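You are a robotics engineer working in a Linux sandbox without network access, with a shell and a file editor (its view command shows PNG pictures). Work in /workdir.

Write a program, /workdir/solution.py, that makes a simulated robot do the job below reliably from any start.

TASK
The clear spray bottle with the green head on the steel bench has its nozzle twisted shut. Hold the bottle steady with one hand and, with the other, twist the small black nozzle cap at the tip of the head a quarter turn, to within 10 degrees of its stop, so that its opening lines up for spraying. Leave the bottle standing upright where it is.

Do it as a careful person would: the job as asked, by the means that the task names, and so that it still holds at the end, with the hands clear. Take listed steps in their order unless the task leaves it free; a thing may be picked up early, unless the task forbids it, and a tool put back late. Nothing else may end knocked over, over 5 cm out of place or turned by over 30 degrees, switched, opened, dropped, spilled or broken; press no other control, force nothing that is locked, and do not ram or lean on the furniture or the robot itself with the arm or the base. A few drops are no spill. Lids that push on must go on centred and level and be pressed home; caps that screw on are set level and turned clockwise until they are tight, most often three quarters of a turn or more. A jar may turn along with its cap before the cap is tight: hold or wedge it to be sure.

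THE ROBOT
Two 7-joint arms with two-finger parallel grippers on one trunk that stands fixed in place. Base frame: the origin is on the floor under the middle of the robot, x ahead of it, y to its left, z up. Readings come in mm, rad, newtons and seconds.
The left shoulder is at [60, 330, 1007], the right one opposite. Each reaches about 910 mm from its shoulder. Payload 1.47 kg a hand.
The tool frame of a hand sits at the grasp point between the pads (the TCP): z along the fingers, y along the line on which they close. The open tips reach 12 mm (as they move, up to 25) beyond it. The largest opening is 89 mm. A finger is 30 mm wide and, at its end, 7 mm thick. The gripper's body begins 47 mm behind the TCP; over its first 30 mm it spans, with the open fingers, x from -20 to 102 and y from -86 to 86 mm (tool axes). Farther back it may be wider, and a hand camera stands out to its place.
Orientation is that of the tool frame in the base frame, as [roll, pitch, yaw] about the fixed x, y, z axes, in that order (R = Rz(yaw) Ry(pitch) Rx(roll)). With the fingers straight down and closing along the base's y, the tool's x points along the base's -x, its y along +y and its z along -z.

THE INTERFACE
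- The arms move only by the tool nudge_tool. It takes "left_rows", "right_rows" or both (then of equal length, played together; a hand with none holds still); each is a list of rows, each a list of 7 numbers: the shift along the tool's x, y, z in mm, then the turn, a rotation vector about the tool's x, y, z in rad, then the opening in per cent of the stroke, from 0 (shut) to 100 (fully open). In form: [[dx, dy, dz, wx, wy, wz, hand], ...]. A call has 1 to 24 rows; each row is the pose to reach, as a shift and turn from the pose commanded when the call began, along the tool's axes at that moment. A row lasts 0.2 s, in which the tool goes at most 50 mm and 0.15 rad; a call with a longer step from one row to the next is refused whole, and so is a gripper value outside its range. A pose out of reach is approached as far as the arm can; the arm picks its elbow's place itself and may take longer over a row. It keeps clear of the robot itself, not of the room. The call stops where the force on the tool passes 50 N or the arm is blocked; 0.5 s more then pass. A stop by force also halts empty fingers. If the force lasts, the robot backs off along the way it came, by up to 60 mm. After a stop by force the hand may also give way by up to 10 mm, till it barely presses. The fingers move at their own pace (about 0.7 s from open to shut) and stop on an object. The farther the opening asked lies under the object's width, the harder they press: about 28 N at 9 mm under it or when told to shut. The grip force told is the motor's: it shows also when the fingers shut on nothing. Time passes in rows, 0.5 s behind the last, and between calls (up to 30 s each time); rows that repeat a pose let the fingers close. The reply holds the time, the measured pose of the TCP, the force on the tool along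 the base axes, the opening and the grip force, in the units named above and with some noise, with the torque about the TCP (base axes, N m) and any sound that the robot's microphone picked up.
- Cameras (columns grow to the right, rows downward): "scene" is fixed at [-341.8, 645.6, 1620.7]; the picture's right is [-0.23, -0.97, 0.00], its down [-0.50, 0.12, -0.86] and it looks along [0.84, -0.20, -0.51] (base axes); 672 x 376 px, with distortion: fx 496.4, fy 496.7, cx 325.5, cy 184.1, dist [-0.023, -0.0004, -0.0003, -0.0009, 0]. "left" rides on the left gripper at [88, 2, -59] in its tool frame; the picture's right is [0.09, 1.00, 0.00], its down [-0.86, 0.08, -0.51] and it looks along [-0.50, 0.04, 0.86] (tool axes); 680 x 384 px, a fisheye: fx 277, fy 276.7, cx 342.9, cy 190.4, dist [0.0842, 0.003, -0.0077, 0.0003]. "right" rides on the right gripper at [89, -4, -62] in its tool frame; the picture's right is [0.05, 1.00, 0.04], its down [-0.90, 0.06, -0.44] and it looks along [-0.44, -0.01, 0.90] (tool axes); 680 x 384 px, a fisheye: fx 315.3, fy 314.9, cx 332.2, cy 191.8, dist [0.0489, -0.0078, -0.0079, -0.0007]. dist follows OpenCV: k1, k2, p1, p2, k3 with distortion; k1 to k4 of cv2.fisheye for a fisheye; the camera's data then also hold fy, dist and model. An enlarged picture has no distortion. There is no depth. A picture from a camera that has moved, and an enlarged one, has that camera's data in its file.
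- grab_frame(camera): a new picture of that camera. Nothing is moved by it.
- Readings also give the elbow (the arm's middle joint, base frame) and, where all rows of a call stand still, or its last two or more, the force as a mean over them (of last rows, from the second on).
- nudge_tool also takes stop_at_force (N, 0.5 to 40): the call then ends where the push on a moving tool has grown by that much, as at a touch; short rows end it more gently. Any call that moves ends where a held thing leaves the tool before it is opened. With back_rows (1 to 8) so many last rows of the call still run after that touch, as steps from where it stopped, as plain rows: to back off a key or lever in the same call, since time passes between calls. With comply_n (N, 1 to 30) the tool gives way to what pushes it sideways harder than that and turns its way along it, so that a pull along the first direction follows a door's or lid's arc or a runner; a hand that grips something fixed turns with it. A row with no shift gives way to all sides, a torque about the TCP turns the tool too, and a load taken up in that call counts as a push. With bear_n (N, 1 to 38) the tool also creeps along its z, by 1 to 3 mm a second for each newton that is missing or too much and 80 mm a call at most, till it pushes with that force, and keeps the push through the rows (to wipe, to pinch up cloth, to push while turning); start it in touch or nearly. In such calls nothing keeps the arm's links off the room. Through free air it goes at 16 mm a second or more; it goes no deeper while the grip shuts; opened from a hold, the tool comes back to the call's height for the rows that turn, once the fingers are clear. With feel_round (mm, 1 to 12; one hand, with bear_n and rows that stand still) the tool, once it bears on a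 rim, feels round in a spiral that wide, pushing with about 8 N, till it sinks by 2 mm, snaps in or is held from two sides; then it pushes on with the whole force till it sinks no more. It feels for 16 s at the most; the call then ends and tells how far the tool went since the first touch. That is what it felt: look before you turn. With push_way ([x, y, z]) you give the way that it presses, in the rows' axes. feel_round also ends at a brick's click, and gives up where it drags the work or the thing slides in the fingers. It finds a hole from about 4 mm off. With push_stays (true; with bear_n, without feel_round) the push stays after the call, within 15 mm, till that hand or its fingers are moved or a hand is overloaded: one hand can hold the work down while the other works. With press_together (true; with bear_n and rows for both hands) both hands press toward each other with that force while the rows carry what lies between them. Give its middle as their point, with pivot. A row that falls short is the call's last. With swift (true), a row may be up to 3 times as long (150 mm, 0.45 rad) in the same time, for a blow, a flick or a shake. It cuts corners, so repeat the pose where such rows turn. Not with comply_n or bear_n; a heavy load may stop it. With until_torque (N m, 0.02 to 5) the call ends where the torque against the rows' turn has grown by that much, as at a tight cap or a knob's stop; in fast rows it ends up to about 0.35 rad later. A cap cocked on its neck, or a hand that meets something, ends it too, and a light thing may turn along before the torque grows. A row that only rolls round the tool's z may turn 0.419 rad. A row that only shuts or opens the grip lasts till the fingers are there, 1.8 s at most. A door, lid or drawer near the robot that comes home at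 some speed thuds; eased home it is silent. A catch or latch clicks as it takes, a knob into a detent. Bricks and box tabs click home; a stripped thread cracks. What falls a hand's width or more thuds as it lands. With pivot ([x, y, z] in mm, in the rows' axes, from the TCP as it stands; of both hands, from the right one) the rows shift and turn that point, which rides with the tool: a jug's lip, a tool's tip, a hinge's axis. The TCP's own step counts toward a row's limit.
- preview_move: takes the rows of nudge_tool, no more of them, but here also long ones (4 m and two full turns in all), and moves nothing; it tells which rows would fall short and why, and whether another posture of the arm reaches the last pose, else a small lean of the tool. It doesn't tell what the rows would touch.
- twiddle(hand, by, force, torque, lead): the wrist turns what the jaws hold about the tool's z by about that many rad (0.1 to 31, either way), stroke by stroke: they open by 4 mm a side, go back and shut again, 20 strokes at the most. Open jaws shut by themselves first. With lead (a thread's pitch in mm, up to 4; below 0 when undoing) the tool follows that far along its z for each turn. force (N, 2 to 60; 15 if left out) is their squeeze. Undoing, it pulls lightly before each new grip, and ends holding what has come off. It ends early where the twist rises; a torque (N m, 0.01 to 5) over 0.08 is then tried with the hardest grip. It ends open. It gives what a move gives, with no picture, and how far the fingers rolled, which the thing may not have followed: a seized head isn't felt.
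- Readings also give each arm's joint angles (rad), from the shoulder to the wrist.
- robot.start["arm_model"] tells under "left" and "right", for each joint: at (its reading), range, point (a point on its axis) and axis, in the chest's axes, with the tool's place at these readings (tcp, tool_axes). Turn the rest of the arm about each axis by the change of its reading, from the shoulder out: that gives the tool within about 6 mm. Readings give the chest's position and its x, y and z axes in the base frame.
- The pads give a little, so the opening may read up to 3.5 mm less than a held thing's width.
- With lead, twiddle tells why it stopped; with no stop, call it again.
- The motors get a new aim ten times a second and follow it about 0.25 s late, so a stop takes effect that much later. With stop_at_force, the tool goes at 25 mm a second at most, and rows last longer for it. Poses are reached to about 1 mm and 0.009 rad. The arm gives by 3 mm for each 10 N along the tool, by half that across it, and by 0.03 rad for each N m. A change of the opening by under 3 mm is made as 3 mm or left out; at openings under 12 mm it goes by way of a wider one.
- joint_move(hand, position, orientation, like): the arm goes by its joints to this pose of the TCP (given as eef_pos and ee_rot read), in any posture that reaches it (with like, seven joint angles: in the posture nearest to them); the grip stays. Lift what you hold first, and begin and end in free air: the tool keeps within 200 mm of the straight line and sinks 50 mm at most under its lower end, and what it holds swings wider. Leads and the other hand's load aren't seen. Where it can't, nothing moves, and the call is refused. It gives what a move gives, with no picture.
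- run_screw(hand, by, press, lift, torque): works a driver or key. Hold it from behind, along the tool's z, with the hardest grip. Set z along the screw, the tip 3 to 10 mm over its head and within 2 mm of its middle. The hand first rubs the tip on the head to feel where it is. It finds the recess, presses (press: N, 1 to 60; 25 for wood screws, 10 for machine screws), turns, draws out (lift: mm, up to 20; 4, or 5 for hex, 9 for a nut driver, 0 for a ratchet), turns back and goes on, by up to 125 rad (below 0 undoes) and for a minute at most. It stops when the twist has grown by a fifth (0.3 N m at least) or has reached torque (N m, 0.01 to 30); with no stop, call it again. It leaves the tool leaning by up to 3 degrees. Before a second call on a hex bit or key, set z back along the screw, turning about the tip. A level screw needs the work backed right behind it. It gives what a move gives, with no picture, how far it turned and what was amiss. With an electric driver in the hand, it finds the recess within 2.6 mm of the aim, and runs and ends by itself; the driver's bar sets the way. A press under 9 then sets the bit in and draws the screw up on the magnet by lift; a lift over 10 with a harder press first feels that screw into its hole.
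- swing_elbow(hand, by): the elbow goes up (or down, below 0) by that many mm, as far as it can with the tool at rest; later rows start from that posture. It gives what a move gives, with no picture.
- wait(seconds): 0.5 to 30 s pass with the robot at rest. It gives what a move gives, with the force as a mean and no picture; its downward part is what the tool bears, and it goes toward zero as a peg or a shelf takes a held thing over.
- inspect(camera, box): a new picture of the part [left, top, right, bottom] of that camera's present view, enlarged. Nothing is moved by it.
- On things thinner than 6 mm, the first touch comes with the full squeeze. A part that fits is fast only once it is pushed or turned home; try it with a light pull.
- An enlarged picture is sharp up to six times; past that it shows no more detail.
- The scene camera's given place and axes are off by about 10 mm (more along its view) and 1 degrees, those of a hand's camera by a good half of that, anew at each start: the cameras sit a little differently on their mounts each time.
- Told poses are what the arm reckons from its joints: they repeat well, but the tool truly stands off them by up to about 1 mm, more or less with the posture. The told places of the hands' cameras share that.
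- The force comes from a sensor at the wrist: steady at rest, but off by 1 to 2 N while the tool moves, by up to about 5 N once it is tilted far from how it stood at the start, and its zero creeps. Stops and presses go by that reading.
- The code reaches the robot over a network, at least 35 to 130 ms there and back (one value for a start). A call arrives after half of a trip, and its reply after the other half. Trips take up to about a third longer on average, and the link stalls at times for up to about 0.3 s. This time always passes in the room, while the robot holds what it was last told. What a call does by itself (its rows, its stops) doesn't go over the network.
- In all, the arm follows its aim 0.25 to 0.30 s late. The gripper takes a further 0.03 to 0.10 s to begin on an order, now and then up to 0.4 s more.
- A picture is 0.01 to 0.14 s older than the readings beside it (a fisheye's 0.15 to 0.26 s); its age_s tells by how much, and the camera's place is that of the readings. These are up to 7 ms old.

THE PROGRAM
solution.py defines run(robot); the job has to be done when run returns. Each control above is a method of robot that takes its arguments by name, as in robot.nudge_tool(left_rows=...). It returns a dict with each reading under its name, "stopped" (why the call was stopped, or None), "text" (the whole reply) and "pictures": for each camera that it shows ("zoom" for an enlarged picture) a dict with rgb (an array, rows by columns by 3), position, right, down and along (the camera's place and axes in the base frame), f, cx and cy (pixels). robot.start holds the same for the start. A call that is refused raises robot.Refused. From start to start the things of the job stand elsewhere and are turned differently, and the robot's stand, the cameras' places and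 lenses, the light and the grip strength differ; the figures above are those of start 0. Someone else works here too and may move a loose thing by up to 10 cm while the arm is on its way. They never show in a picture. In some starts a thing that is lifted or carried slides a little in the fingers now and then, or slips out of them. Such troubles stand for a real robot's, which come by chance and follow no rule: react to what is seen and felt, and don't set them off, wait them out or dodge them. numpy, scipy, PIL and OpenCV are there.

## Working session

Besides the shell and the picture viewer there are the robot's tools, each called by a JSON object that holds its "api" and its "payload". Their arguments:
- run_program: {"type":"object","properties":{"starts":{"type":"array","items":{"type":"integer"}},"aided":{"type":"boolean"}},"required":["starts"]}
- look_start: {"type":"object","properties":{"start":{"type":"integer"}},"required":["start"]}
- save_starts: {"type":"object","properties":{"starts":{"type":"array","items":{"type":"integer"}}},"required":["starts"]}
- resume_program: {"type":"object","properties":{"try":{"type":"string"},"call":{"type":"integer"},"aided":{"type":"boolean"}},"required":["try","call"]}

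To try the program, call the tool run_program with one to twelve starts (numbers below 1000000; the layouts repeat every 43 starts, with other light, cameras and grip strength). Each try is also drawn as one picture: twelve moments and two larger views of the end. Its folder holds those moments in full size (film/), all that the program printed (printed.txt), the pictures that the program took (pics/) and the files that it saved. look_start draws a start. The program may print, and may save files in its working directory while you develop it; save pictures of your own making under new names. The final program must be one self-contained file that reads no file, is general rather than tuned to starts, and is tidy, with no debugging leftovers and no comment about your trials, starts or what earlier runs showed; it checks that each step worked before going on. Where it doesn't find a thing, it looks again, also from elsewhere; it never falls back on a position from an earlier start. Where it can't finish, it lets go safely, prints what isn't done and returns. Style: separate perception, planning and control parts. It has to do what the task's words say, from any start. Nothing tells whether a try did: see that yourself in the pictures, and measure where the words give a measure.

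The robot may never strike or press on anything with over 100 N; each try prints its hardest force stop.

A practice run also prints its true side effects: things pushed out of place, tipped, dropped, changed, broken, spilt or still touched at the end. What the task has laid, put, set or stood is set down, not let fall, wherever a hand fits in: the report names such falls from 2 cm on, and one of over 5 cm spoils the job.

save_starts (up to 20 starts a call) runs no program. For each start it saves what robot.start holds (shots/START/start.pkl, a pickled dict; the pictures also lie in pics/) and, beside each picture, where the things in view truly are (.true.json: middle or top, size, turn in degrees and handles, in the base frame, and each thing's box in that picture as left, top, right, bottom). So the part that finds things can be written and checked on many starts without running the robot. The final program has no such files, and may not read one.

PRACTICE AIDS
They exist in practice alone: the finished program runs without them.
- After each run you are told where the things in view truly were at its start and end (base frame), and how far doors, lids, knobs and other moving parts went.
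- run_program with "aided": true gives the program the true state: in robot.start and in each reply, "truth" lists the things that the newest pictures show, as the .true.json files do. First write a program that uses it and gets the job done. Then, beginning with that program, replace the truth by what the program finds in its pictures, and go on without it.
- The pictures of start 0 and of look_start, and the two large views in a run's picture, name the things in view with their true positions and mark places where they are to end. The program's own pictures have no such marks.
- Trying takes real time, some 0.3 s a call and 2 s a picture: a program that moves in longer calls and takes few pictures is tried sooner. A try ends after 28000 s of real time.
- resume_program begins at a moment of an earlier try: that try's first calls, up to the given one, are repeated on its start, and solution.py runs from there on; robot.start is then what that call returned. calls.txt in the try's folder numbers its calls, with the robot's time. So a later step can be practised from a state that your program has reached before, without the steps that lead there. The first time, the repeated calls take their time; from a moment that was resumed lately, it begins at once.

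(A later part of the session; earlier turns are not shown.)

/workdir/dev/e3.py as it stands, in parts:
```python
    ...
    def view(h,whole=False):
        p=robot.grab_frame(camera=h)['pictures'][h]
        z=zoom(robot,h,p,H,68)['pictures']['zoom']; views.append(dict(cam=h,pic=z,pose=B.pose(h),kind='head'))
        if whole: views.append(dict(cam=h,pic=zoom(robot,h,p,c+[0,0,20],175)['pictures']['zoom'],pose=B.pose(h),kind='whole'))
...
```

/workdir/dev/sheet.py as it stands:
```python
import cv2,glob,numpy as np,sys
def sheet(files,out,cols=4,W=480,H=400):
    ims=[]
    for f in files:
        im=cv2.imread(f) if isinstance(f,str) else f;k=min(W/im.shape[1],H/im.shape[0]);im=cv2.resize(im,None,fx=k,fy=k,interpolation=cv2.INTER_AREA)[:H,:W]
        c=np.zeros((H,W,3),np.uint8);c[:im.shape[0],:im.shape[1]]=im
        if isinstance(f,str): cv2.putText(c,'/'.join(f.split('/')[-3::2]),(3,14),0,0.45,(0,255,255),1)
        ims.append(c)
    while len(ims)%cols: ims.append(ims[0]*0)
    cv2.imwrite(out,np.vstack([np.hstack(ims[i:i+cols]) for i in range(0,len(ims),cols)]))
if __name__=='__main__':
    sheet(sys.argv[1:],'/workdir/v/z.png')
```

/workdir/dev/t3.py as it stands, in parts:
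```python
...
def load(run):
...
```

```bash
cd /workdir/dev; cat > p_head.py <<'E'
"""Twist the nozzle cap of a spray bottle open while the other hand holds the bottle.

Lengths are in mm and angles in rad, in the robot's base frame unless told otherwise.
"""
from dataclasses import dataclass, replace
from itertools import product

import cv2
import numpy as np
from scipy.ndimage import gaussian_filter1d
from scipy.optimize import least_squares
from scipy.spatial.transform import Rotation

DEG = np.pi / 180
UP = np.array([0.0, 0.0, 1.0])
HANDS = ("left", "right")
CAMERAS = HANDS + ("scene",)


class Trouble(Exception):
    """A step did not work."""


def unit(vectors):
    return vectors / np.linalg.norm(vectors, axis=-1, keepdims=True)


def level(heading):
    """The level unit vector with this heading."""
    return np.array([np.cos(heading), np.sin(heading), 0.0])


def wrap(angle):
    return (angle + np.pi) % (2 * np.pi) - np.pi


def rotation(vector):
    return Rotation.from_rotvec(vector).as_matrix()


E
cat > p_perc.py <<'E'
class Prism:
    """A side profile (x, z; anticlockwise), drawn out along y and padded by a rounding radius."""

    def __init__(self, profile, half_width, rounding):
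        self.rounding = rounding
        ring = np.insert(np.array(profile, float), 1, 0.0, axis=1)
        across = np.array([0.0, 1.0, 0.0])
        self.sides = np.array([ring - half_width * across, ring + half_width * across])
        normals = np.cross(across, unit(np.roll(ring, -1, axis=0) - ring))
        edges = []
        for i, normal in enumerate(normals):
            for side, outward in zip(self.sides, (-across, across)):
                edges.append((side[i], side[(i + 1) % len(ring)], normal, outward))
            if np.cross(normals[i - 1], normal)[1] < 0:
                edges.append((*self.sides[:, i], normal, normals[i - 1]))
        samples = []
        for a, b, *faces in edges:
            count = max(1, round(np.linalg.norm(b - a) / 2.5))
            samples += [(a + (b - a) * (k + 0.5) / count, unit(b - a), *faces) for k in range(count)]
        self.samples = np.array(samples)

    def rim(self, eye):
        """Edge points on the outline as seen from eye: the points, their edges' ways, the ways out."""
        points, ways, first, second = self.samples.transpose(1, 0, 2)
        sight = unit(points - eye)
        seen = (first * sight).sum(1) * (second * sight).sum(1) < 0
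        seen &= np.abs((ways * sight).sum(1)) < 0.97
        outward = unit(np.cross(sight, ways))
        sign = np.sign((outward * (first + second)).sum(1))[:, None]
        return points[seen], (sign * ways)[seen], (sign * outward)[seen]

    def draw(self, mask, project, pixels_per_mm, value):
        near, far = (np.round(16 * project(side)).astype(np.int32) for side in self.sides)
        walls = [np.array([near[i - 1], near[i], far[i], far[i - 1]]) for i in range(len(near))]
        faces = [near, far] + walls
        for face in faces:
            cv2.fillPoly(mask, [face], value, shift=4)
        thickness = max(1, int(2 * self.rounding * pixels_per_mm))
        cv2.polylines(mask, faces, True, value, thickness, shift=4)


SHROUD = Prism([(41.6, 6.6), (-5.7, 6.6), (-22.6, -2.6), (-31.0, -13.3), (-12.2, -16.6), (-10.9, -26.2),
                (10.7, -26.2), (22.3, -15.4), (41.6, -7.9)], 8.3, 1.5)
CAP = Prism([(54.0, 5.6), (45.0, 5.6), (45.0, -5.6), (54.0, -5.6)], 5.6, 2.0)
TRIGGER = Prism([(32, -15), (22, -19), (25, -21), (28, -33), (39, -49), (40, -48), (33, -28)], 4.0, 1.0)
COLLAR = Prism([(11, -31), (-11, -31), (-11, -50), (11, -50)], 11.0, 3.0)


class View:
    """A picture with its camera's geometry."""

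    def __init__(self, camera, picture):
        self.camera = camera
        self.rgb = np.ascontiguousarray(picture["rgb"], np.uint8)
        self.eye = np.array(picture["position"], float)
        self.axes = np.column_stack([picture[name] for name in ("right", "down", "along")])
        self.focal = np.array([picture["f"], picture.get("fy", picture["f"])])
        self.centre = np.array([picture["cx"], picture["cy"]])
        angles = np.linspace(0, 1.4, 2000)
        if picture.get("model") == "fisheye":
            radii = angles * np.polyval([*picture["dist"][::-1], 1], angles ** 2)
        else:
            radii = np.tan(angles)
        self.lens = angles, radii

    def project(self, points):
        local = (points - self.eye) @ self.axes
        aside = np.linalg.norm(local[..., :2], axis=-1, keepdims=True) + 1e-9
        radius = np.interp(np.arctan2(aside, local[..., 2:]), *self.lens)
        return self.centre + self.focal * radius * local[..., :2] / aside

    def rays(self, pixels):
        flat = (pixels - self.centre) / self.focal
        radius = np.linalg.norm(flat, axis=-1, keepdims=True) + 1e-9
        angle = np.interp(radius, *self.lens[::-1])
        return np.concatenate([np.sin(angle) * flat / radius, np.cos(angle)], -1) @ self.axes.T


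def greenness(rgb):
    """How much each pixel has of the head's blue-green, nearly whatever the light on it."""
    red, green, blue = np.moveaxis(rgb.astype(np.float32), -1, 0)
    lead = np.minimum(np.minimum(green - red, 3 * (green - blue) + 0.5 * (green - red)), 3 * (blue - red))
    return lead / np.sqrt(green + red + 20)


def green_patches(rgb, threshold, least):
    """Masks of the blue-green patches of at least so many pixels, the largest first."""
    mask = (cv2.GaussianBlur(greenness(rgb), (0, 0), 0.8) > threshold).astype(np.uint8)
    _, labels, stats, _ = cv2.connectedComponentsWithStats(mask)
    areas = stats[1:, cv2.CC_STAT_AREA]
    return [labels == i + 1 for i in np.argsort(-areas) if areas[i] >= least]


def centroid(mask):
    moments = cv2.moments(mask.astype(np.uint8), True)
    return np.array([moments["m10"], moments["m01"]]) / max(moments["m00"], 1)


def head_axes(fit):
    """The head's axes for a fit [x, y, z, heading, lean about x, lean about y]."""
    return rotation([fit[4], fit[5], 0]) @ rotation(fit[3] * UP)


def render(view, fit, shrink=1, dark_on_top=False):
    """The head as the view would show it: 1 where it is green, 2 where it is black."""
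    axes = head_axes(fit)
    eye = (view.eye - fit[:3]) @ axes
    mask = np.zeros(view.rgb[::shrink, ::shrink].shape[:2], np.uint8)
    in_front = [(COLLAR, eye[2] < -28), (TRIGGER, eye[0] > 2 * eye[2] + 60), (CAP, eye[0] > 43)]
    layers = [(part, 2) for part, ahead in in_front if not ahead] + [(SHROUD, 1)]
    layers += [(part, 2) for part, ahead in in_front if ahead or dark_on_top]
    for part, value in layers:
        part.draw(mask, lambda points: view.project(points @ axes.T + fit[:3]) / shrink,
                  view.focal[0] / np.linalg.norm(eye) / shrink, value)
    return mask


def rough_fits(view, shrink=3):
    """Poses of the head whose green part covers one of the picture's green patches, the best first."""
    small = cv2.blur(view.rgb, (shrink, shrink))[::shrink, ::shrink]
    patches = []
    for threshold in (3.0, 4.5, 1.8):
        for patch in green_patches(small, threshold, 120)[:2]:
            if all((patch & known).sum() < 0.9 * (patch | known).sum() for known in patches):
                patches.append(patch)
    found = []
    for patch in patches:
        way, scored = view.rays(centroid(patch) * shrink), []
        place = view.eye + way * view.focal[0] / shrink * np.sqrt(1800 / patch.sum())
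        for heading in np.arange(-10, 360, 10) * DEG:
            green = render(view, np.r_[place, heading, 0, 0], shrink) == 1
            if not green.any():
                break
            distance = np.linalg.norm(place - view.eye) * np.sqrt(green.sum() / patch.sum())
            aim = unit(place - view.eye) + way - view.rays(centroid(green) * shrink)
            place = view.eye + unit(aim) * max(distance, 90)
            fit = np.r_[place, heading, 0, 0]
            green = render(view, fit, shrink) == 1
            scored.append(((green & patch).sum() / (green | patch).sum(), fit))
        scored = scored[1:]
        found += [item for i, item in enumerate(scored)
                  if item[0] >= max(0.65, scored[i - 1][0], scored[(i + 1) % len(scored)][0])]
    return [fit for _, fit in sorted(found, key=lambda item: -item[0])[:4]]


@dataclass
class Outline:
    """Rays that graze the head, each with the rounded edge of the model that it grazes."""
    view: View
    rays: np.ndarray
    points: np.ndarray
    ways: np.ndarray
    radii: np.ndarray
    expected: int

    def misses(self, fit, scale=1.0, mount=np.zeros(6)):
        """How far each ray passes outside its edge, if the camera is off by mount (shift, turn)."""
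        axes = head_axes(fit)
        eye = (self.view.eye + self.view.axes @ mount[:3] - fit[:3]) @ axes / scale
        rays = self.rays @ rotation(self.view.axes @ mount[3:]).T @ axes
        return ((eye - self.points) * unit(np.cross(rays, self.ways))).sum(1) - self.radii


def trace_outline(view, fit, reach):
    """Finds the colour steps that lie within reach of the outline that the fit predicts."""
    axes = head_axes(fit)
    eye = (view.eye - fit[:3]) @ axes
    drawn = render(view, fit, dark_on_top=True)
    colours = np.sqrt(cv2.GaussianBlur(view.rgb.astype(np.float32), (0, 0), 1.0))
    steps = np.arange(-reach, reach + 0.01, 0.1)
    found, expected = [], 0

    def pixels_of(points):
        return view.project(points @ axes.T + fit[:3]).astype(np.float32)

    for part in (SHROUD, CAP):
        points, ways, outward = part.rim(eye)
        beyond = pixels_of(points + (part.rounding + 1.5) * outward)[None]
        free = cv2.remap(drawn, beyond, None, cv2.INTER_NEAREST, borderValue=1)[0] == 0
        if not free.any():
            continue
        points, ways, outward = points[free], ways[free], outward[free]
        lines = pixels_of(points[:, None] + (part.rounding + steps)[:, None] * outward[:, None])
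        profiles = cv2.remap(colours, lines, None, cv2.INTER_LINEAR, borderMode=cv2.BORDER_REPLICATE)
        if part is SHROUD:
            slopes = -gaussian_filter1d(greenness(profiles ** 2), 2.5, axis=1, order=1)
        else:
            slopes = np.linalg.norm(gaussian_filter1d(profiles, 2.5, axis=1, order=1), axis=2)
        best = np.argmax(slopes * (1 - 0.5 * (steps / reach) ** 2), axis=1)
        index = np.flatnonzero(slopes[np.arange(len(best)), best] > 0.8)
        found.append((view.rays(lines[index, best[index]]), points[index], ways[index],
                      np.full(len(index), part.rounding)))
        expected += len(points)
    if sum(len(rays) for rays, *_ in found) < 20:
        return None
    return Outline(view, *(np.concatenate(column) for column in zip(*found)), expected)


def refine_fit(view, fit):
    """Draws a rough fit onto the picture's edges; gives the share of the outline met, the fit, the outline."""
    for reach in (6.0, 4.0, 2.5, 1.5):
        outline = trace_outline(view, fit, reach)
        if outline is None:
            return 0.0, fit, None
        fit = least_squares(lambda x: np.r_[outline.misses(x), x[4:] / (2 * DEG)], fit, loss="soft_l1",
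                            f_scale=reach / 8, x_scale=[1, 1, 1, DEG, DEG, DEG], max_nfev=15).x
    return (np.abs(outline.misses(fit)) < 0.6).sum() / outline.expected, fit, outline
E
cat > t4.py <<'E'
exec(open('p_head.py').read()+open('p_perc.py').read())
import pickle,time
from sheet import sheet
np.set_printoptions(precision=2,suppress=True,linewidth=220)
def overlay(v,fit,o):
    im=v.rgb[:,:,::-1].copy();m=render(v,fit)
    for k,c in((1,(0,0,255)),(2,(255,0,255))): cv2.drawContours(im,cv2.findContours((m==k).astype('u1'),1,1)[0],-1,c,1)
    if o is not None:
        for p,e in zip(v.project(v.eye+o.rays),o.misses(fit)): cv2.circle(im,tuple(int(round(x)) for x in p),3,(0,255,255) if abs(e)<.6 else (255,0,0),-1)
    return im
if __name__=='__main__':
  ims=[];out={}
  for s in(38,12):
    D=pickle.load(open(f'../runs/009_start{s}/data.pkl','rb'));T=D['T'];print(T['spray bottle'],T['spray nozzle']['centre']);out[s]=[]
    for d in D['views']:
        if d['kind']!='head':continue
        v=View(d['cam'],d['pic']);t=time.time();R=[refine_fit(v,f) for f in rough_fits(v)]
        if not R: print('none');ims.append(v.rgb[:,:,::-1]);continue
        q,fit,o=max(R,key=lambda r:r[0]);print('%.2f'%(time.time()-t),[(round(r[0],2).item() if r[0] else 0,round(r[1][3]/DEG)) for r in R],fit[:3],fit[3:]/DEG)
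        ims.append(overlay(v,fit,o))
  sheet(ims[:16],'../v/z.png',4,500,500)
E
python3 t4.py
```

```text
{'name': 'spray bottle', 'centre': [656.0, -5.0, 1032.0], 'size': [91.0, 50.0, 263.0], 'yaw': -12.0, 'tilt': 0, 'foot_top_z': [901.0, 1164.0]} [636.0, 46.0, 1198.0]
0.11 [(0, 110), (0, 280)] [ 599.57  -31.17 1214.75] [110.   0.   0.]
0.22 [(0.68, 110), (0, 188), (0, 0), (0, 290)] [ 625.32   16.83 1200.4 ] [109.65  -0.51  -0.03]
0.26 [(0.57, 111), (0.23, 272)] [ 623.45  -12.04 1217.95] [111.23  -0.04  -0.1 ]
0.32 [(0.39, 107), (0, 330)] [ 629.6   -11.33 1191.7 ] [107.47   0.61  -0.32]
0.41 [(0.34, 110), (0.38, 343), (0, 20), (0, 140)] [ 605.75   -7.53 1198.71] [343.37   0.13   9.24]
0.28 [(0.31, 107), (0, 342), (0, 280), (0, 0)] [ 634.19  -13.2  1202.55] [107.3    0.13   0.01]
0.26 [(0.29, 110), (0.32, 363)] [ 610.62  -30.4  1193.  ] [362.55   0.14   0.94]
0.47 [(0.88, 111), (0.36, 174), (0.56, 303), (0.26, 287)] [ 632.68   17.94 1209.4 ] [111.02  -0.35  -0.05]
0.36 [(0.83, 111), (0.42, 167), (0.49, 304)] [ 632.22   18.88 1209.41] [111.4   -0.21   0.07]
0.16 [(0.9, 111)] [ 647.56   18.74 1215.37] [111.33   0.41   0.12]
none
0.31 [(0.49, 114), (0.36, 248), (0, 275), (0, 50)] [ 664.63    9.4  1195.93] [113.86  -0.51   0.49]
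0.21 [(0, 110)] [ 641.93   27.19 1173.99] [110.   0.   0.]
0.17 [(0.35, 112), (0, 310)] [ 635.59    8.37 1187.73] [111.91   0.11   0.02]
{'name': 'spray bottle', 'centre': [705.0, -199.0, 908.0], 'size': [79.0, 43.0, 230.0], 'yaw': -16.0, 'tilt': 0, 'foot_top_z': [794.0, 1023.0]} [690.0, -153.0, 1053.0]
0.16 [(0, 107), (0, 270)] [ 753.07 -196.92 1032.55] [106.99   0.11  -0.22]
0.12 [(0, 110), (0, 170), (0, 270), (0, 350)] [ 725.7  -215.17 1043.86] [110.   0.   0.]
0.24 [(0, 110), (0, 270), (0, 160), (0, 350)] [ 727.91 -198.92 1040.8 ] [110.   0.   0.]
0.13 [(0, 100), (0, 320), (0, 290), (0, 270)] [ 736.98 -198.   1062.63] [100.   0.   0.]
0.12 [(0, 110), (0, 320), (0, 260), (0, 270)] [ 736.86 -200.42 1050.89] [110.   0.   0.]
0.11 [(0, 110), (0, 320), (0, 270)] [ 732.38 -192.89 1044.41] [110.   0.   0.]
0.10 [(0, 100), (0, 350)] [ 734.63 -179.49 1052.08] [100.   0.   0.]
0.19 [(0.32, 108), (0, 110), (0, 150), (0, 260)] [ 685.94 -168.5  1074.64] [108.18   0.01  -0.02]
0.12 [(0, 100), (0, 110), (0, 150), (0, 280)] [ 526.32   -3.42 1210.5 ] [100.1    0.01   0.11]
0.09 [(0.57, 107)] [ 698.12 -186.87 1060.85] [107.34  -0.11  -0.04]
none
0.16 [(0, 110), (0, 120), (0, 240), (0, 120)] [ 707.48 -208.04 1057.83] [110.   0.   0.]
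none
0.12 [(0, 110)] [ 709.11 -197.03 1062.49] [110.   0.   0.]
```

View /workdir/v/z.png

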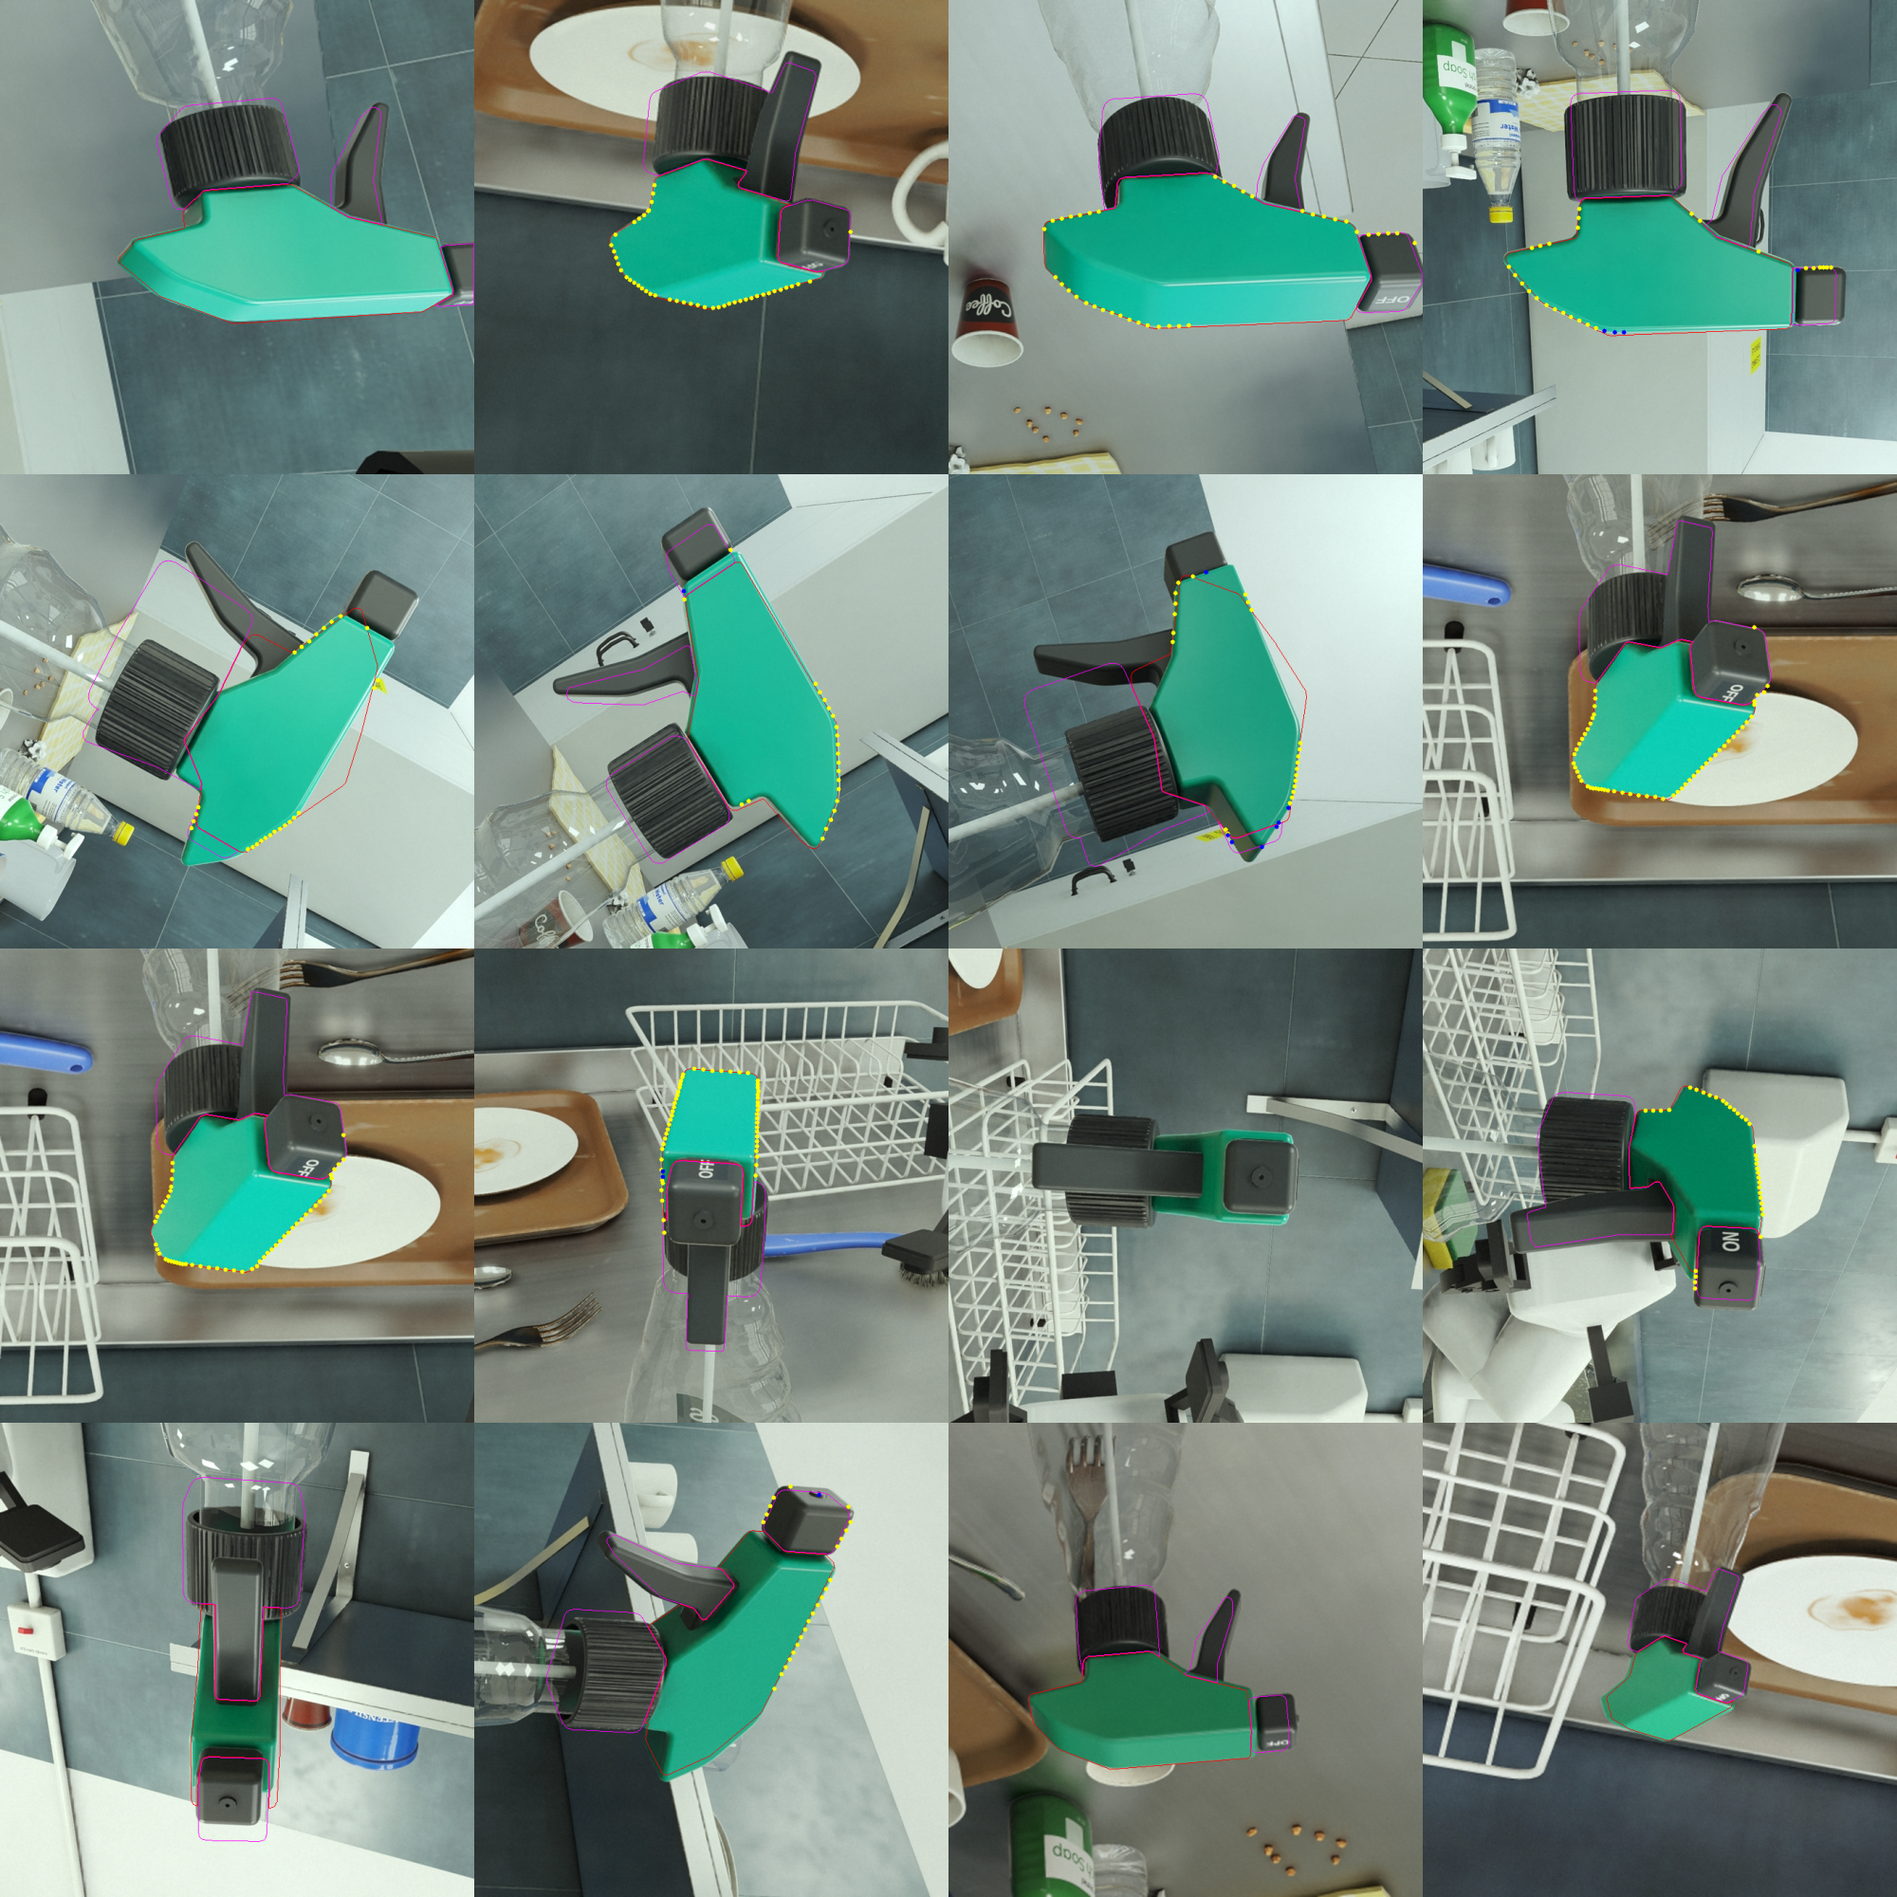

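```bash
cd /workdir/dev; sed -i 's/best\] > 0.8)/best] > 0.13)/' p_perc.py; python3 t4.py; cat > t5.py <<'E'
exec(open('t4.py').read().split("if __name__")[0])
Ds={s:pickle.load(open(f'../runs/009_start{s}/data.pkl','rb')) for s in(38,12)}
prof=SHROUD.sides[0][:,[0,2]].ravel();m0=np.r_[prof,SHROUD.sides[1,0,1],1.5,54,5.6,2.0]
def build(m): 
    k=len(prof);a,b,r=m[k+2:]
    return Prism(m[:k].reshape(-1,2),m[k],m[k+1]),Prism([(a,b),(45,b),(45,-b),(a,-b)],b,r)
V=[]
for s,D in Ds.items():
    nd=(D['T']['spray bottle']['yaw']+123.7)*DEG
    for i,d in enumerate(D['views']):
        if d['kind']!='head':continue
        v=View(d['cam'],d['pic']);F=[f for f in rough_fits(v) if abs(wrap(f[3]-nd))<.3]
        if F: V.append([s,v,F[0],i])
m=m0.copy()
tr={}
for s,D in Ds.items():
    b=D['T']['spray bottle'];n=D['T']['spray nozzle']['centre'];tr[s]=np.r_[b['centre'][:2],n[2],(b['yaw']+123.7)*DEG,(n[2]-b['foot_top_z'][0])/270]
X=np.concatenate([np.r_[tr[s],np.zeros(12)] for s in Ds])
for it in range(4):
    SHROUD,CAP=build(m);O=[]
    for e in V:
        q,e[2],o=refine_fit(e[1],e[2])
        if q>.75:
            # barycentric link to the vertices
            vs=np.vstack([SHROUD.sides.reshape(-1,3),CAP.sides.reshape(-1,3)]);ij=[]
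            for p,w in zip(o.points,o.ways):
                d=np.linalg.norm(np.cross(vs-p,w),axis=1);t=(vs-p)@w;on=np.flatnonzero(d<1e-6)
                ij.append((on[np.argmin(t[on])],on[np.argmax(t[on])]))
            O.append((e[0],o,np.array(ij),e[3]))
    def res(z,split=False):
        mm=z[34:];S,C=build(mm);vs=np.vstack([S.sides.reshape(-1,3),C.sides.reshape(-1,3)]);out=[]
        for s,o,ij,_ in O:
            x=z[:17] if s==38 else z[17:34];mt=x[5:11] if o.view.camera=='left' else x[11:17]
            o2=replace(o,points=vs[ij[:,0]],ways=unit(vs[ij[:,1]]-vs[ij[:,0]]),radii=np.where(ij[:,0]<len(prof),S.rounding,C.rounding))
            out.append(o2.misses(np.r_[x[:4],0,0],x[4],mt))
        if split: return out
        for s,x in((38,z[:17]),(12,z[17:34])):
            out+=[(x[:5]-tr[s])/[.7,.7,.7,.5*DEG,.002],x[5:]/np.tile([4,4,4,.5*DEG,.5*DEG,.5*DEG],2)]
        return np.concatenate(out+[(mm-m0)/2])
    z=least_squares(res,np.r_[X,m],loss='soft_l1',f_scale=.5,x_scale='jac',max_nfev=12).x;X=z[:34];m=z[34:]
    print(len(O),[(s,i,round(float(np.sqrt(np.median(r**2))),2)) for (s,_,_,i),r in zip(O,res(z,True))])
    for s,x in((38,z[:17]),(12,z[17:34])): print(x[:3]-tr[s][:3],(x[3]-tr[s][3])/DEG,x[4]/tr[s][4],x[5:8],x[8:11]/DEG,x[11:14],x[14:]/DEG)
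    print(m)
E
python3 t5.py
```

```text
{'name': 'spray bottle', 'centre': [656.0, -5.0, 1032.0], 'size': [91.0, 50.0, 263.0], 'yaw': -12.0, 'tilt': 0, 'foot_top_z': [901.0, 1164.0]} [636.0, 46.0, 1198.0]
0.40 [(0.94, 110), (0.45, 266)] [ 603.66  -27.81 1213.4 ] [110.41  -0.26  -0.07]
0.60 [(0.96, 110), (0.5, 195), (0.43, -6), (0.51, 310)] [ 622.36   18.96 1201.34] [110.36  -0.44   0.06]
0.30 [(0.97, 112), (0.28, 285)] [ 624.27  -11.55 1217.18] [111.9    0.25  -0.12]
0.51 [(0.87, 111), (0.55, 343)] [ 627.57  -11.45 1192.  ] [110.7    0.81  -3.46]
0.68 [(0.82, 113), (0.51, 339), (0.59, 15), (0, 126)] [ 628.92   -8.6  1199.34] [112.85   2.1   -7.47]
0.45 [(0.84, 108), (0.6, 335), (0.42, 250), (0, 0)] [ 628.8   -12.91 1202.48] [108.07   0.01  -2.98]
0.21 [(0.73, 124), (0.54, 364)] [ 643.71   -9.94 1203.37] [123.93   0.58  -8.76]
0.47 [(0.98, 111), (0.39, 146), (0.45, 292), (0.59, 294)] [ 631.93   18.55 1209.9 ] [111.49  -0.02   0.03]
0.40 [(0.98, 112), (0.49, 142), (0.46, 298)] [ 631.8    19.32 1209.7 ] [111.67  -0.08   0.18]
0.15 [(0.97, 111)] [ 646.3    20.77 1216.24] [111.24   0.23   1.91]
none
0.47 [(0.86, 114), (0.46, 248), (0.37, 283), (0.55, 81)] [ 664.29   12.33 1195.98] [113.99  -0.83  -0.27]
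0.28 [(0.88, 113)] [ 646.49   18.28 1176.79] [112.75   0.13   0.21]
0.27 [(0.94, 111), (0.4, 310)] [ 632.14    7.98 1185.73] [110.51   0.53   0.13]
{'name': 'spray bottle', 'centre': [705.0, -199.0, 908.0], 'size': [79.0, 43.0, 230.0], 'yaw': -16.0, 'tilt': 0, 'foot_top_z': [794.0, 1023.0]} [690.0, -153.0, 1053.0]
0.28 [(0.91, 106), (0.44, 289)] [ 743.35 -198.59 1037.83] [105.66  -1.24  -0.22]
0.48 [(0.95, 107), (0.53, 157), (0.33, 280), (0.39, 354)] [ 722.93 -213.73 1045.88] [107.39  -0.3    0.05]
0.33 [(0.99, 108), (0.38, 268), (0, 164), (0, 350)] [ 724.08 -200.24 1044.82] [107.67  -0.59  -0.81]
0.55 [(0.92, 103), (0.46, 316), (0.41, 243), (0.32, 221)] [ 723.11 -201.03 1061.22] [102.91   0.17  -3.46]
0.54 [(0.89, 109), (0.44, 317), (0.27, 241), (0.42, 263)] [ 728.25 -202.67 1051.2 ] [109.32   0.04  -3.55]
0.40 [(0.89, 111), (0, 305), (0.3, 260)] [ 727.46 -194.05 1044.38] [111.45  -0.77  -0.07]
0.27 [(0.84, 109), (0.49, 353)] [ 728.38 -185.03 1050.64] [109.34  -0.2   -7.33]
0.47 [(0.98, 108), (0.72, 106), (0, 138), (0.44, 277)] [ 709.39 -198.22 1055.19] [107.95  -0.17   0.31]
0.56 [(0.98, 108), (0.76, 106), (0.33, 134), (0.52, 288)] [ 709.48 -198.19 1054.31] [107.88  -0.18   0.42]
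0.15 [(0.84, 107)] [ 698.24 -187.25 1060.69] [107.17   0.13  -0.07]
none
0.56 [(0.89, 110), (0.8, 109), (0.65, 237), (0.78, 108)] [ 707.38 -202.13 1056.82] [109.65  -0.59  -0.38]
none
0.28 [(0.75, 110)] [ 699.95 -187.04 1052.15] [110.    -5.9   -0.04]
23 [(38, 0, 0.14), (38, 1, 0.14), (38, 2, 0.58), (38, 3, 0.69), (38, 4, 0.19), (38, 5, 0.23), (38, 8, 0.25), (38, 9, 0.25), (38, 10, 0.4), (38, 12, 0.17), (38, 13, 0.25), (38, 14, 0.39), (12, 0, 0.8), (12, 1, 0.11), (12, 2, 0.18), (12, 3, 0.2), (12, 4, 0.6), (12, 5, 0.32), (12, 6, 0.48), (12, 8, 0.24), (12, 9, 0.33), (12, 10, 0.42), (12, 12, 0.31)]
[-0.01 -0.07 -0.08] -0.2784135587314046 1.0010204941775729 [2.36 3.24 5.94] [-0.62 -0.39  0.35] [-1.43  2.35 11.77] [ 0.02 -0.95 -0.11]
[0.28 0.13 0.09] -0.27482138705186454 0.9998714884221638 [-2.66  1.14 10.13] [ 0.17 -0.22  0.13] [ 5.37 -5.74 -9.58] [-0.1   0.36  0.34]
[ 41.17   6.07  -5.88   5.92 -22.64  -2.89 -29.98 -12.49 -11.36 -15.83 -10.01 -26.    10.01 -25.43  21.62 -15.06  41.01  -7.13   8.68   1.76  54.61   5.79   1.36]
25 [(38, 0, 0.21), (38, 1, 0.19), (38, 2, 0.71), (38, 3, 0.66), (38, 4, 0.38), (38, 5, 0.25), (38, 6, 1.14), (38, 8, 0.21), (38, 9, 0.21), (38, 10, 0.45), (38, 12, 0.23), (38, 13, 0.18), (38, 14, 0.41), (12, 0, 0.23), (12, 1, 0.13), (12, 2, 0.23), (12, 3, 0.14), (12, 4, 0.72), (12, 5, 0.27), (12, 6, 0.36), (12, 8, 0.21), (12, 9, 0.35), (12, 10, 0.17), (12, 12, 0.17), (12, 14, 0.12)]
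[ 0.29 -0.25 -0.08] -0.20612858347963361 1.0032930127869057 [2.6  3.5  5.44] [-0.54 -0.45  0.12] [-1.63  3.98 10.89] [ 0.41 -0.96  0.16]
[ 0.39 -0.05  0.02] 0.08494393437457433 0.9996831962903947 [-2.63  1.85 10.28] [ 0.32 -0.25 -0.1 ] [ 4.94 -5.96 -9.49] [-0.17  0.37  0.51]
[ 41.58   5.76  -6.05   5.64 -22.56  -3.05 -29.54 -12.48 -11.29 -15.58  -9.75 -26.08  10.17 -25.39  22.33 -14.68  41.23  -7.23   8.77   1.83  55.49   6.26   0.65]
25 [(38, 0, 0.21), (38, 1, 0.15), (38, 2, 0.8), (38, 3, 0.6), (38, 4, 0.35), (38, 5, 0.23), (38, 6, 1.16), (38, 8, 0.24), (38, 9, 0.22), (38, 10, 0.43), (38, 12, 0.25), (38, 13, 0.18), (38, 14, 0.39), (12, 0, 0.23), (12, 1, 0.14), (12, 2, 0.25), (12, 3, 0.13), (12, 4, 0.7), (12, 5, 0.31), (12, 6, 0.36), (12, 8, 0.19), (12, 9, 0.37), (12, 10, 0.17), (12, 12, 0.15), (12, 14, 0.19)]
[ 0.31 -0.25 -0.08] -0.17537580621496085 1.0030923871833533 [2.58 3.52 5.37] [-0.54 -0.45  0.11] [-1.57  4.02 10.89] [ 0.41 -0.97  0.14]
[ 0.36 -0.01 -0.  ] 0.08622186075901027 0.9996504916697764 [-2.62  1.84 10.46] [ 0.31 -0.25 -0.09] [ 4.91 -6.07 -9.51] [-0.19  0.39  0.42]
[ 41.59   5.76  -6.23   5.65 -22.72  -3.1  -29.62 -12.47 -11.39 -15.45  -9.8  -26.08  10.26 -25.35  22.52 -14.62  41.27  -7.36   8.81   1.79  55.8    6.56   0.24]
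25 [(38, 0, 0.22), (38, 1, 0.15), (38, 2, 0.79), (38, 3, 0.58), (38, 4, 0.37), (38, 5, 0.25), (38, 6, 1.15), (38, 8, 0.26), (38, 9, 0.21), (38, 10, 0.41), (38, 12, 0.23), (38, 13, 0.2), (38, 14, 0.38), (12, 0, 0.24), (12, 1, 0.14), (12, 2, 0.26), (12, 3, 0.16), (12, 4, 0.69), (12, 5, 0.3), (12, 6, 0.39), (12, 8, 0.19), (12, 9, 0.31), (12, 10, 0.17), (12, 12, 0.17), (12, 14, 0.18)]
[ 0.24 -0.18 -0.03] -0.19462516358945733 1.0032246936201605 [2.54 3.52 5.45] [-0.54 -0.44  0.16] [-1.67  4.16 10.82] [ 0.46 -0.96  0.19]
[ 0.34 -0.01  0.03] 0.08207333951278625 0.9997135661679534 [-2.62  1.81 10.47] [ 0.31 -0.26 -0.08] [ 4.94 -6.05 -9.51] [-0.18  0.39  0.45]
[ 41.53   5.78  -6.33   5.66 -22.81  -3.12 -29.74 -12.58 -11.31 -15.43  -9.93 -26.09  10.29 -25.38  22.53 -14.69  41.31  -7.3    8.86   1.74  55.71   6.55   0.26]
```

```bash
cd /workdir/dev; ls; python3 - <<'E'
import re
s=open('p_perc.py').read()
a=s.index('SHROUD = Prism');b=s.index('COLLAR = Prism')
s=s[:a]+'''SHROUD = Prism([(41.4, 5.8), (-6.3, 5.7), (-22.8, -3.1), (-29.7, -12.6), (-11.3, -15.4), (-9.9, -25.8),
                (10.2, -25.6), (22.5, -14.7), (41.4, -7.3)], 8.8, 1.75)
CAP = Prism([(54.6, 5.6), (44.8, 5.6), (44.8, -5.6), (54.6, -5.6)], 5.6, 1.5)
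TRIGGER = Prism([(32, -15), (23, -19), (26, -21), (29, -32), (38, -48), (39, -47), (33, -28)], 4.0, 1.0)
'''+s[b:]
open('p_perc.py','w').write(s)
E
cat > t6.py <<'E'
exec(open('t4.py').read().split("if __name__")[0])
ims=[]
for s,idx in ((38,(3,5,8,10,12,14)),):
    D=pickle.load(open(f'../runs/009_start{s}/data.pkl','rb'))
    for i in idx:
        d=D['views'][i];v=View(d['cam'],d['pic']);R=[refine_fit(v,f) for f in rough_fits(v)]
        q,fit,o=max(R,key=lambda r:r[0]);print(i,q,fit[:3],fit[3:]/DEG)
        im=overlay(v,fit,o);ys,xs=np.nonzero(render(v,fit));ims.append(cv2.resize(im[max(0,ys.min()-15):ys.max()+15,max(0,xs.min()-15):xs.max()+15],None,fx=2,fy=2))
sheet(ims,'../v/z.png',3,620,560)
E
python3 t6.py
```

```text
common.py
e1.py
e2.py
e3.py
feas.py
kin.py
mk.sh
p_head.py
p_perc.py
sheet.py
t1.py
t2.py
t3.py
t4.py
t5.py
3 0.8142857142857143 [ 627.23  -12.22 1191.14] [112.28   0.4   -0.34]
5 0.7941176470588235 [ 629.56  -13.3  1202.42] [111.02   0.22  -0.9 ]
8 0.9523809523809523 [ 631.2    19.48 1210.55] [111.87   0.2   -0.17]
10 0.9433962264150944 [ 648.82   15.12 1214.29] [111.42  -0.57   0.33]
12 0.9014084507042254 [ 664.6    17.97 1195.58] [111.78  -0.78  -0.21]
14 0.9411764705882353 [ 629.67    7.95 1183.74] [112.27   0.23   0.02]
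```

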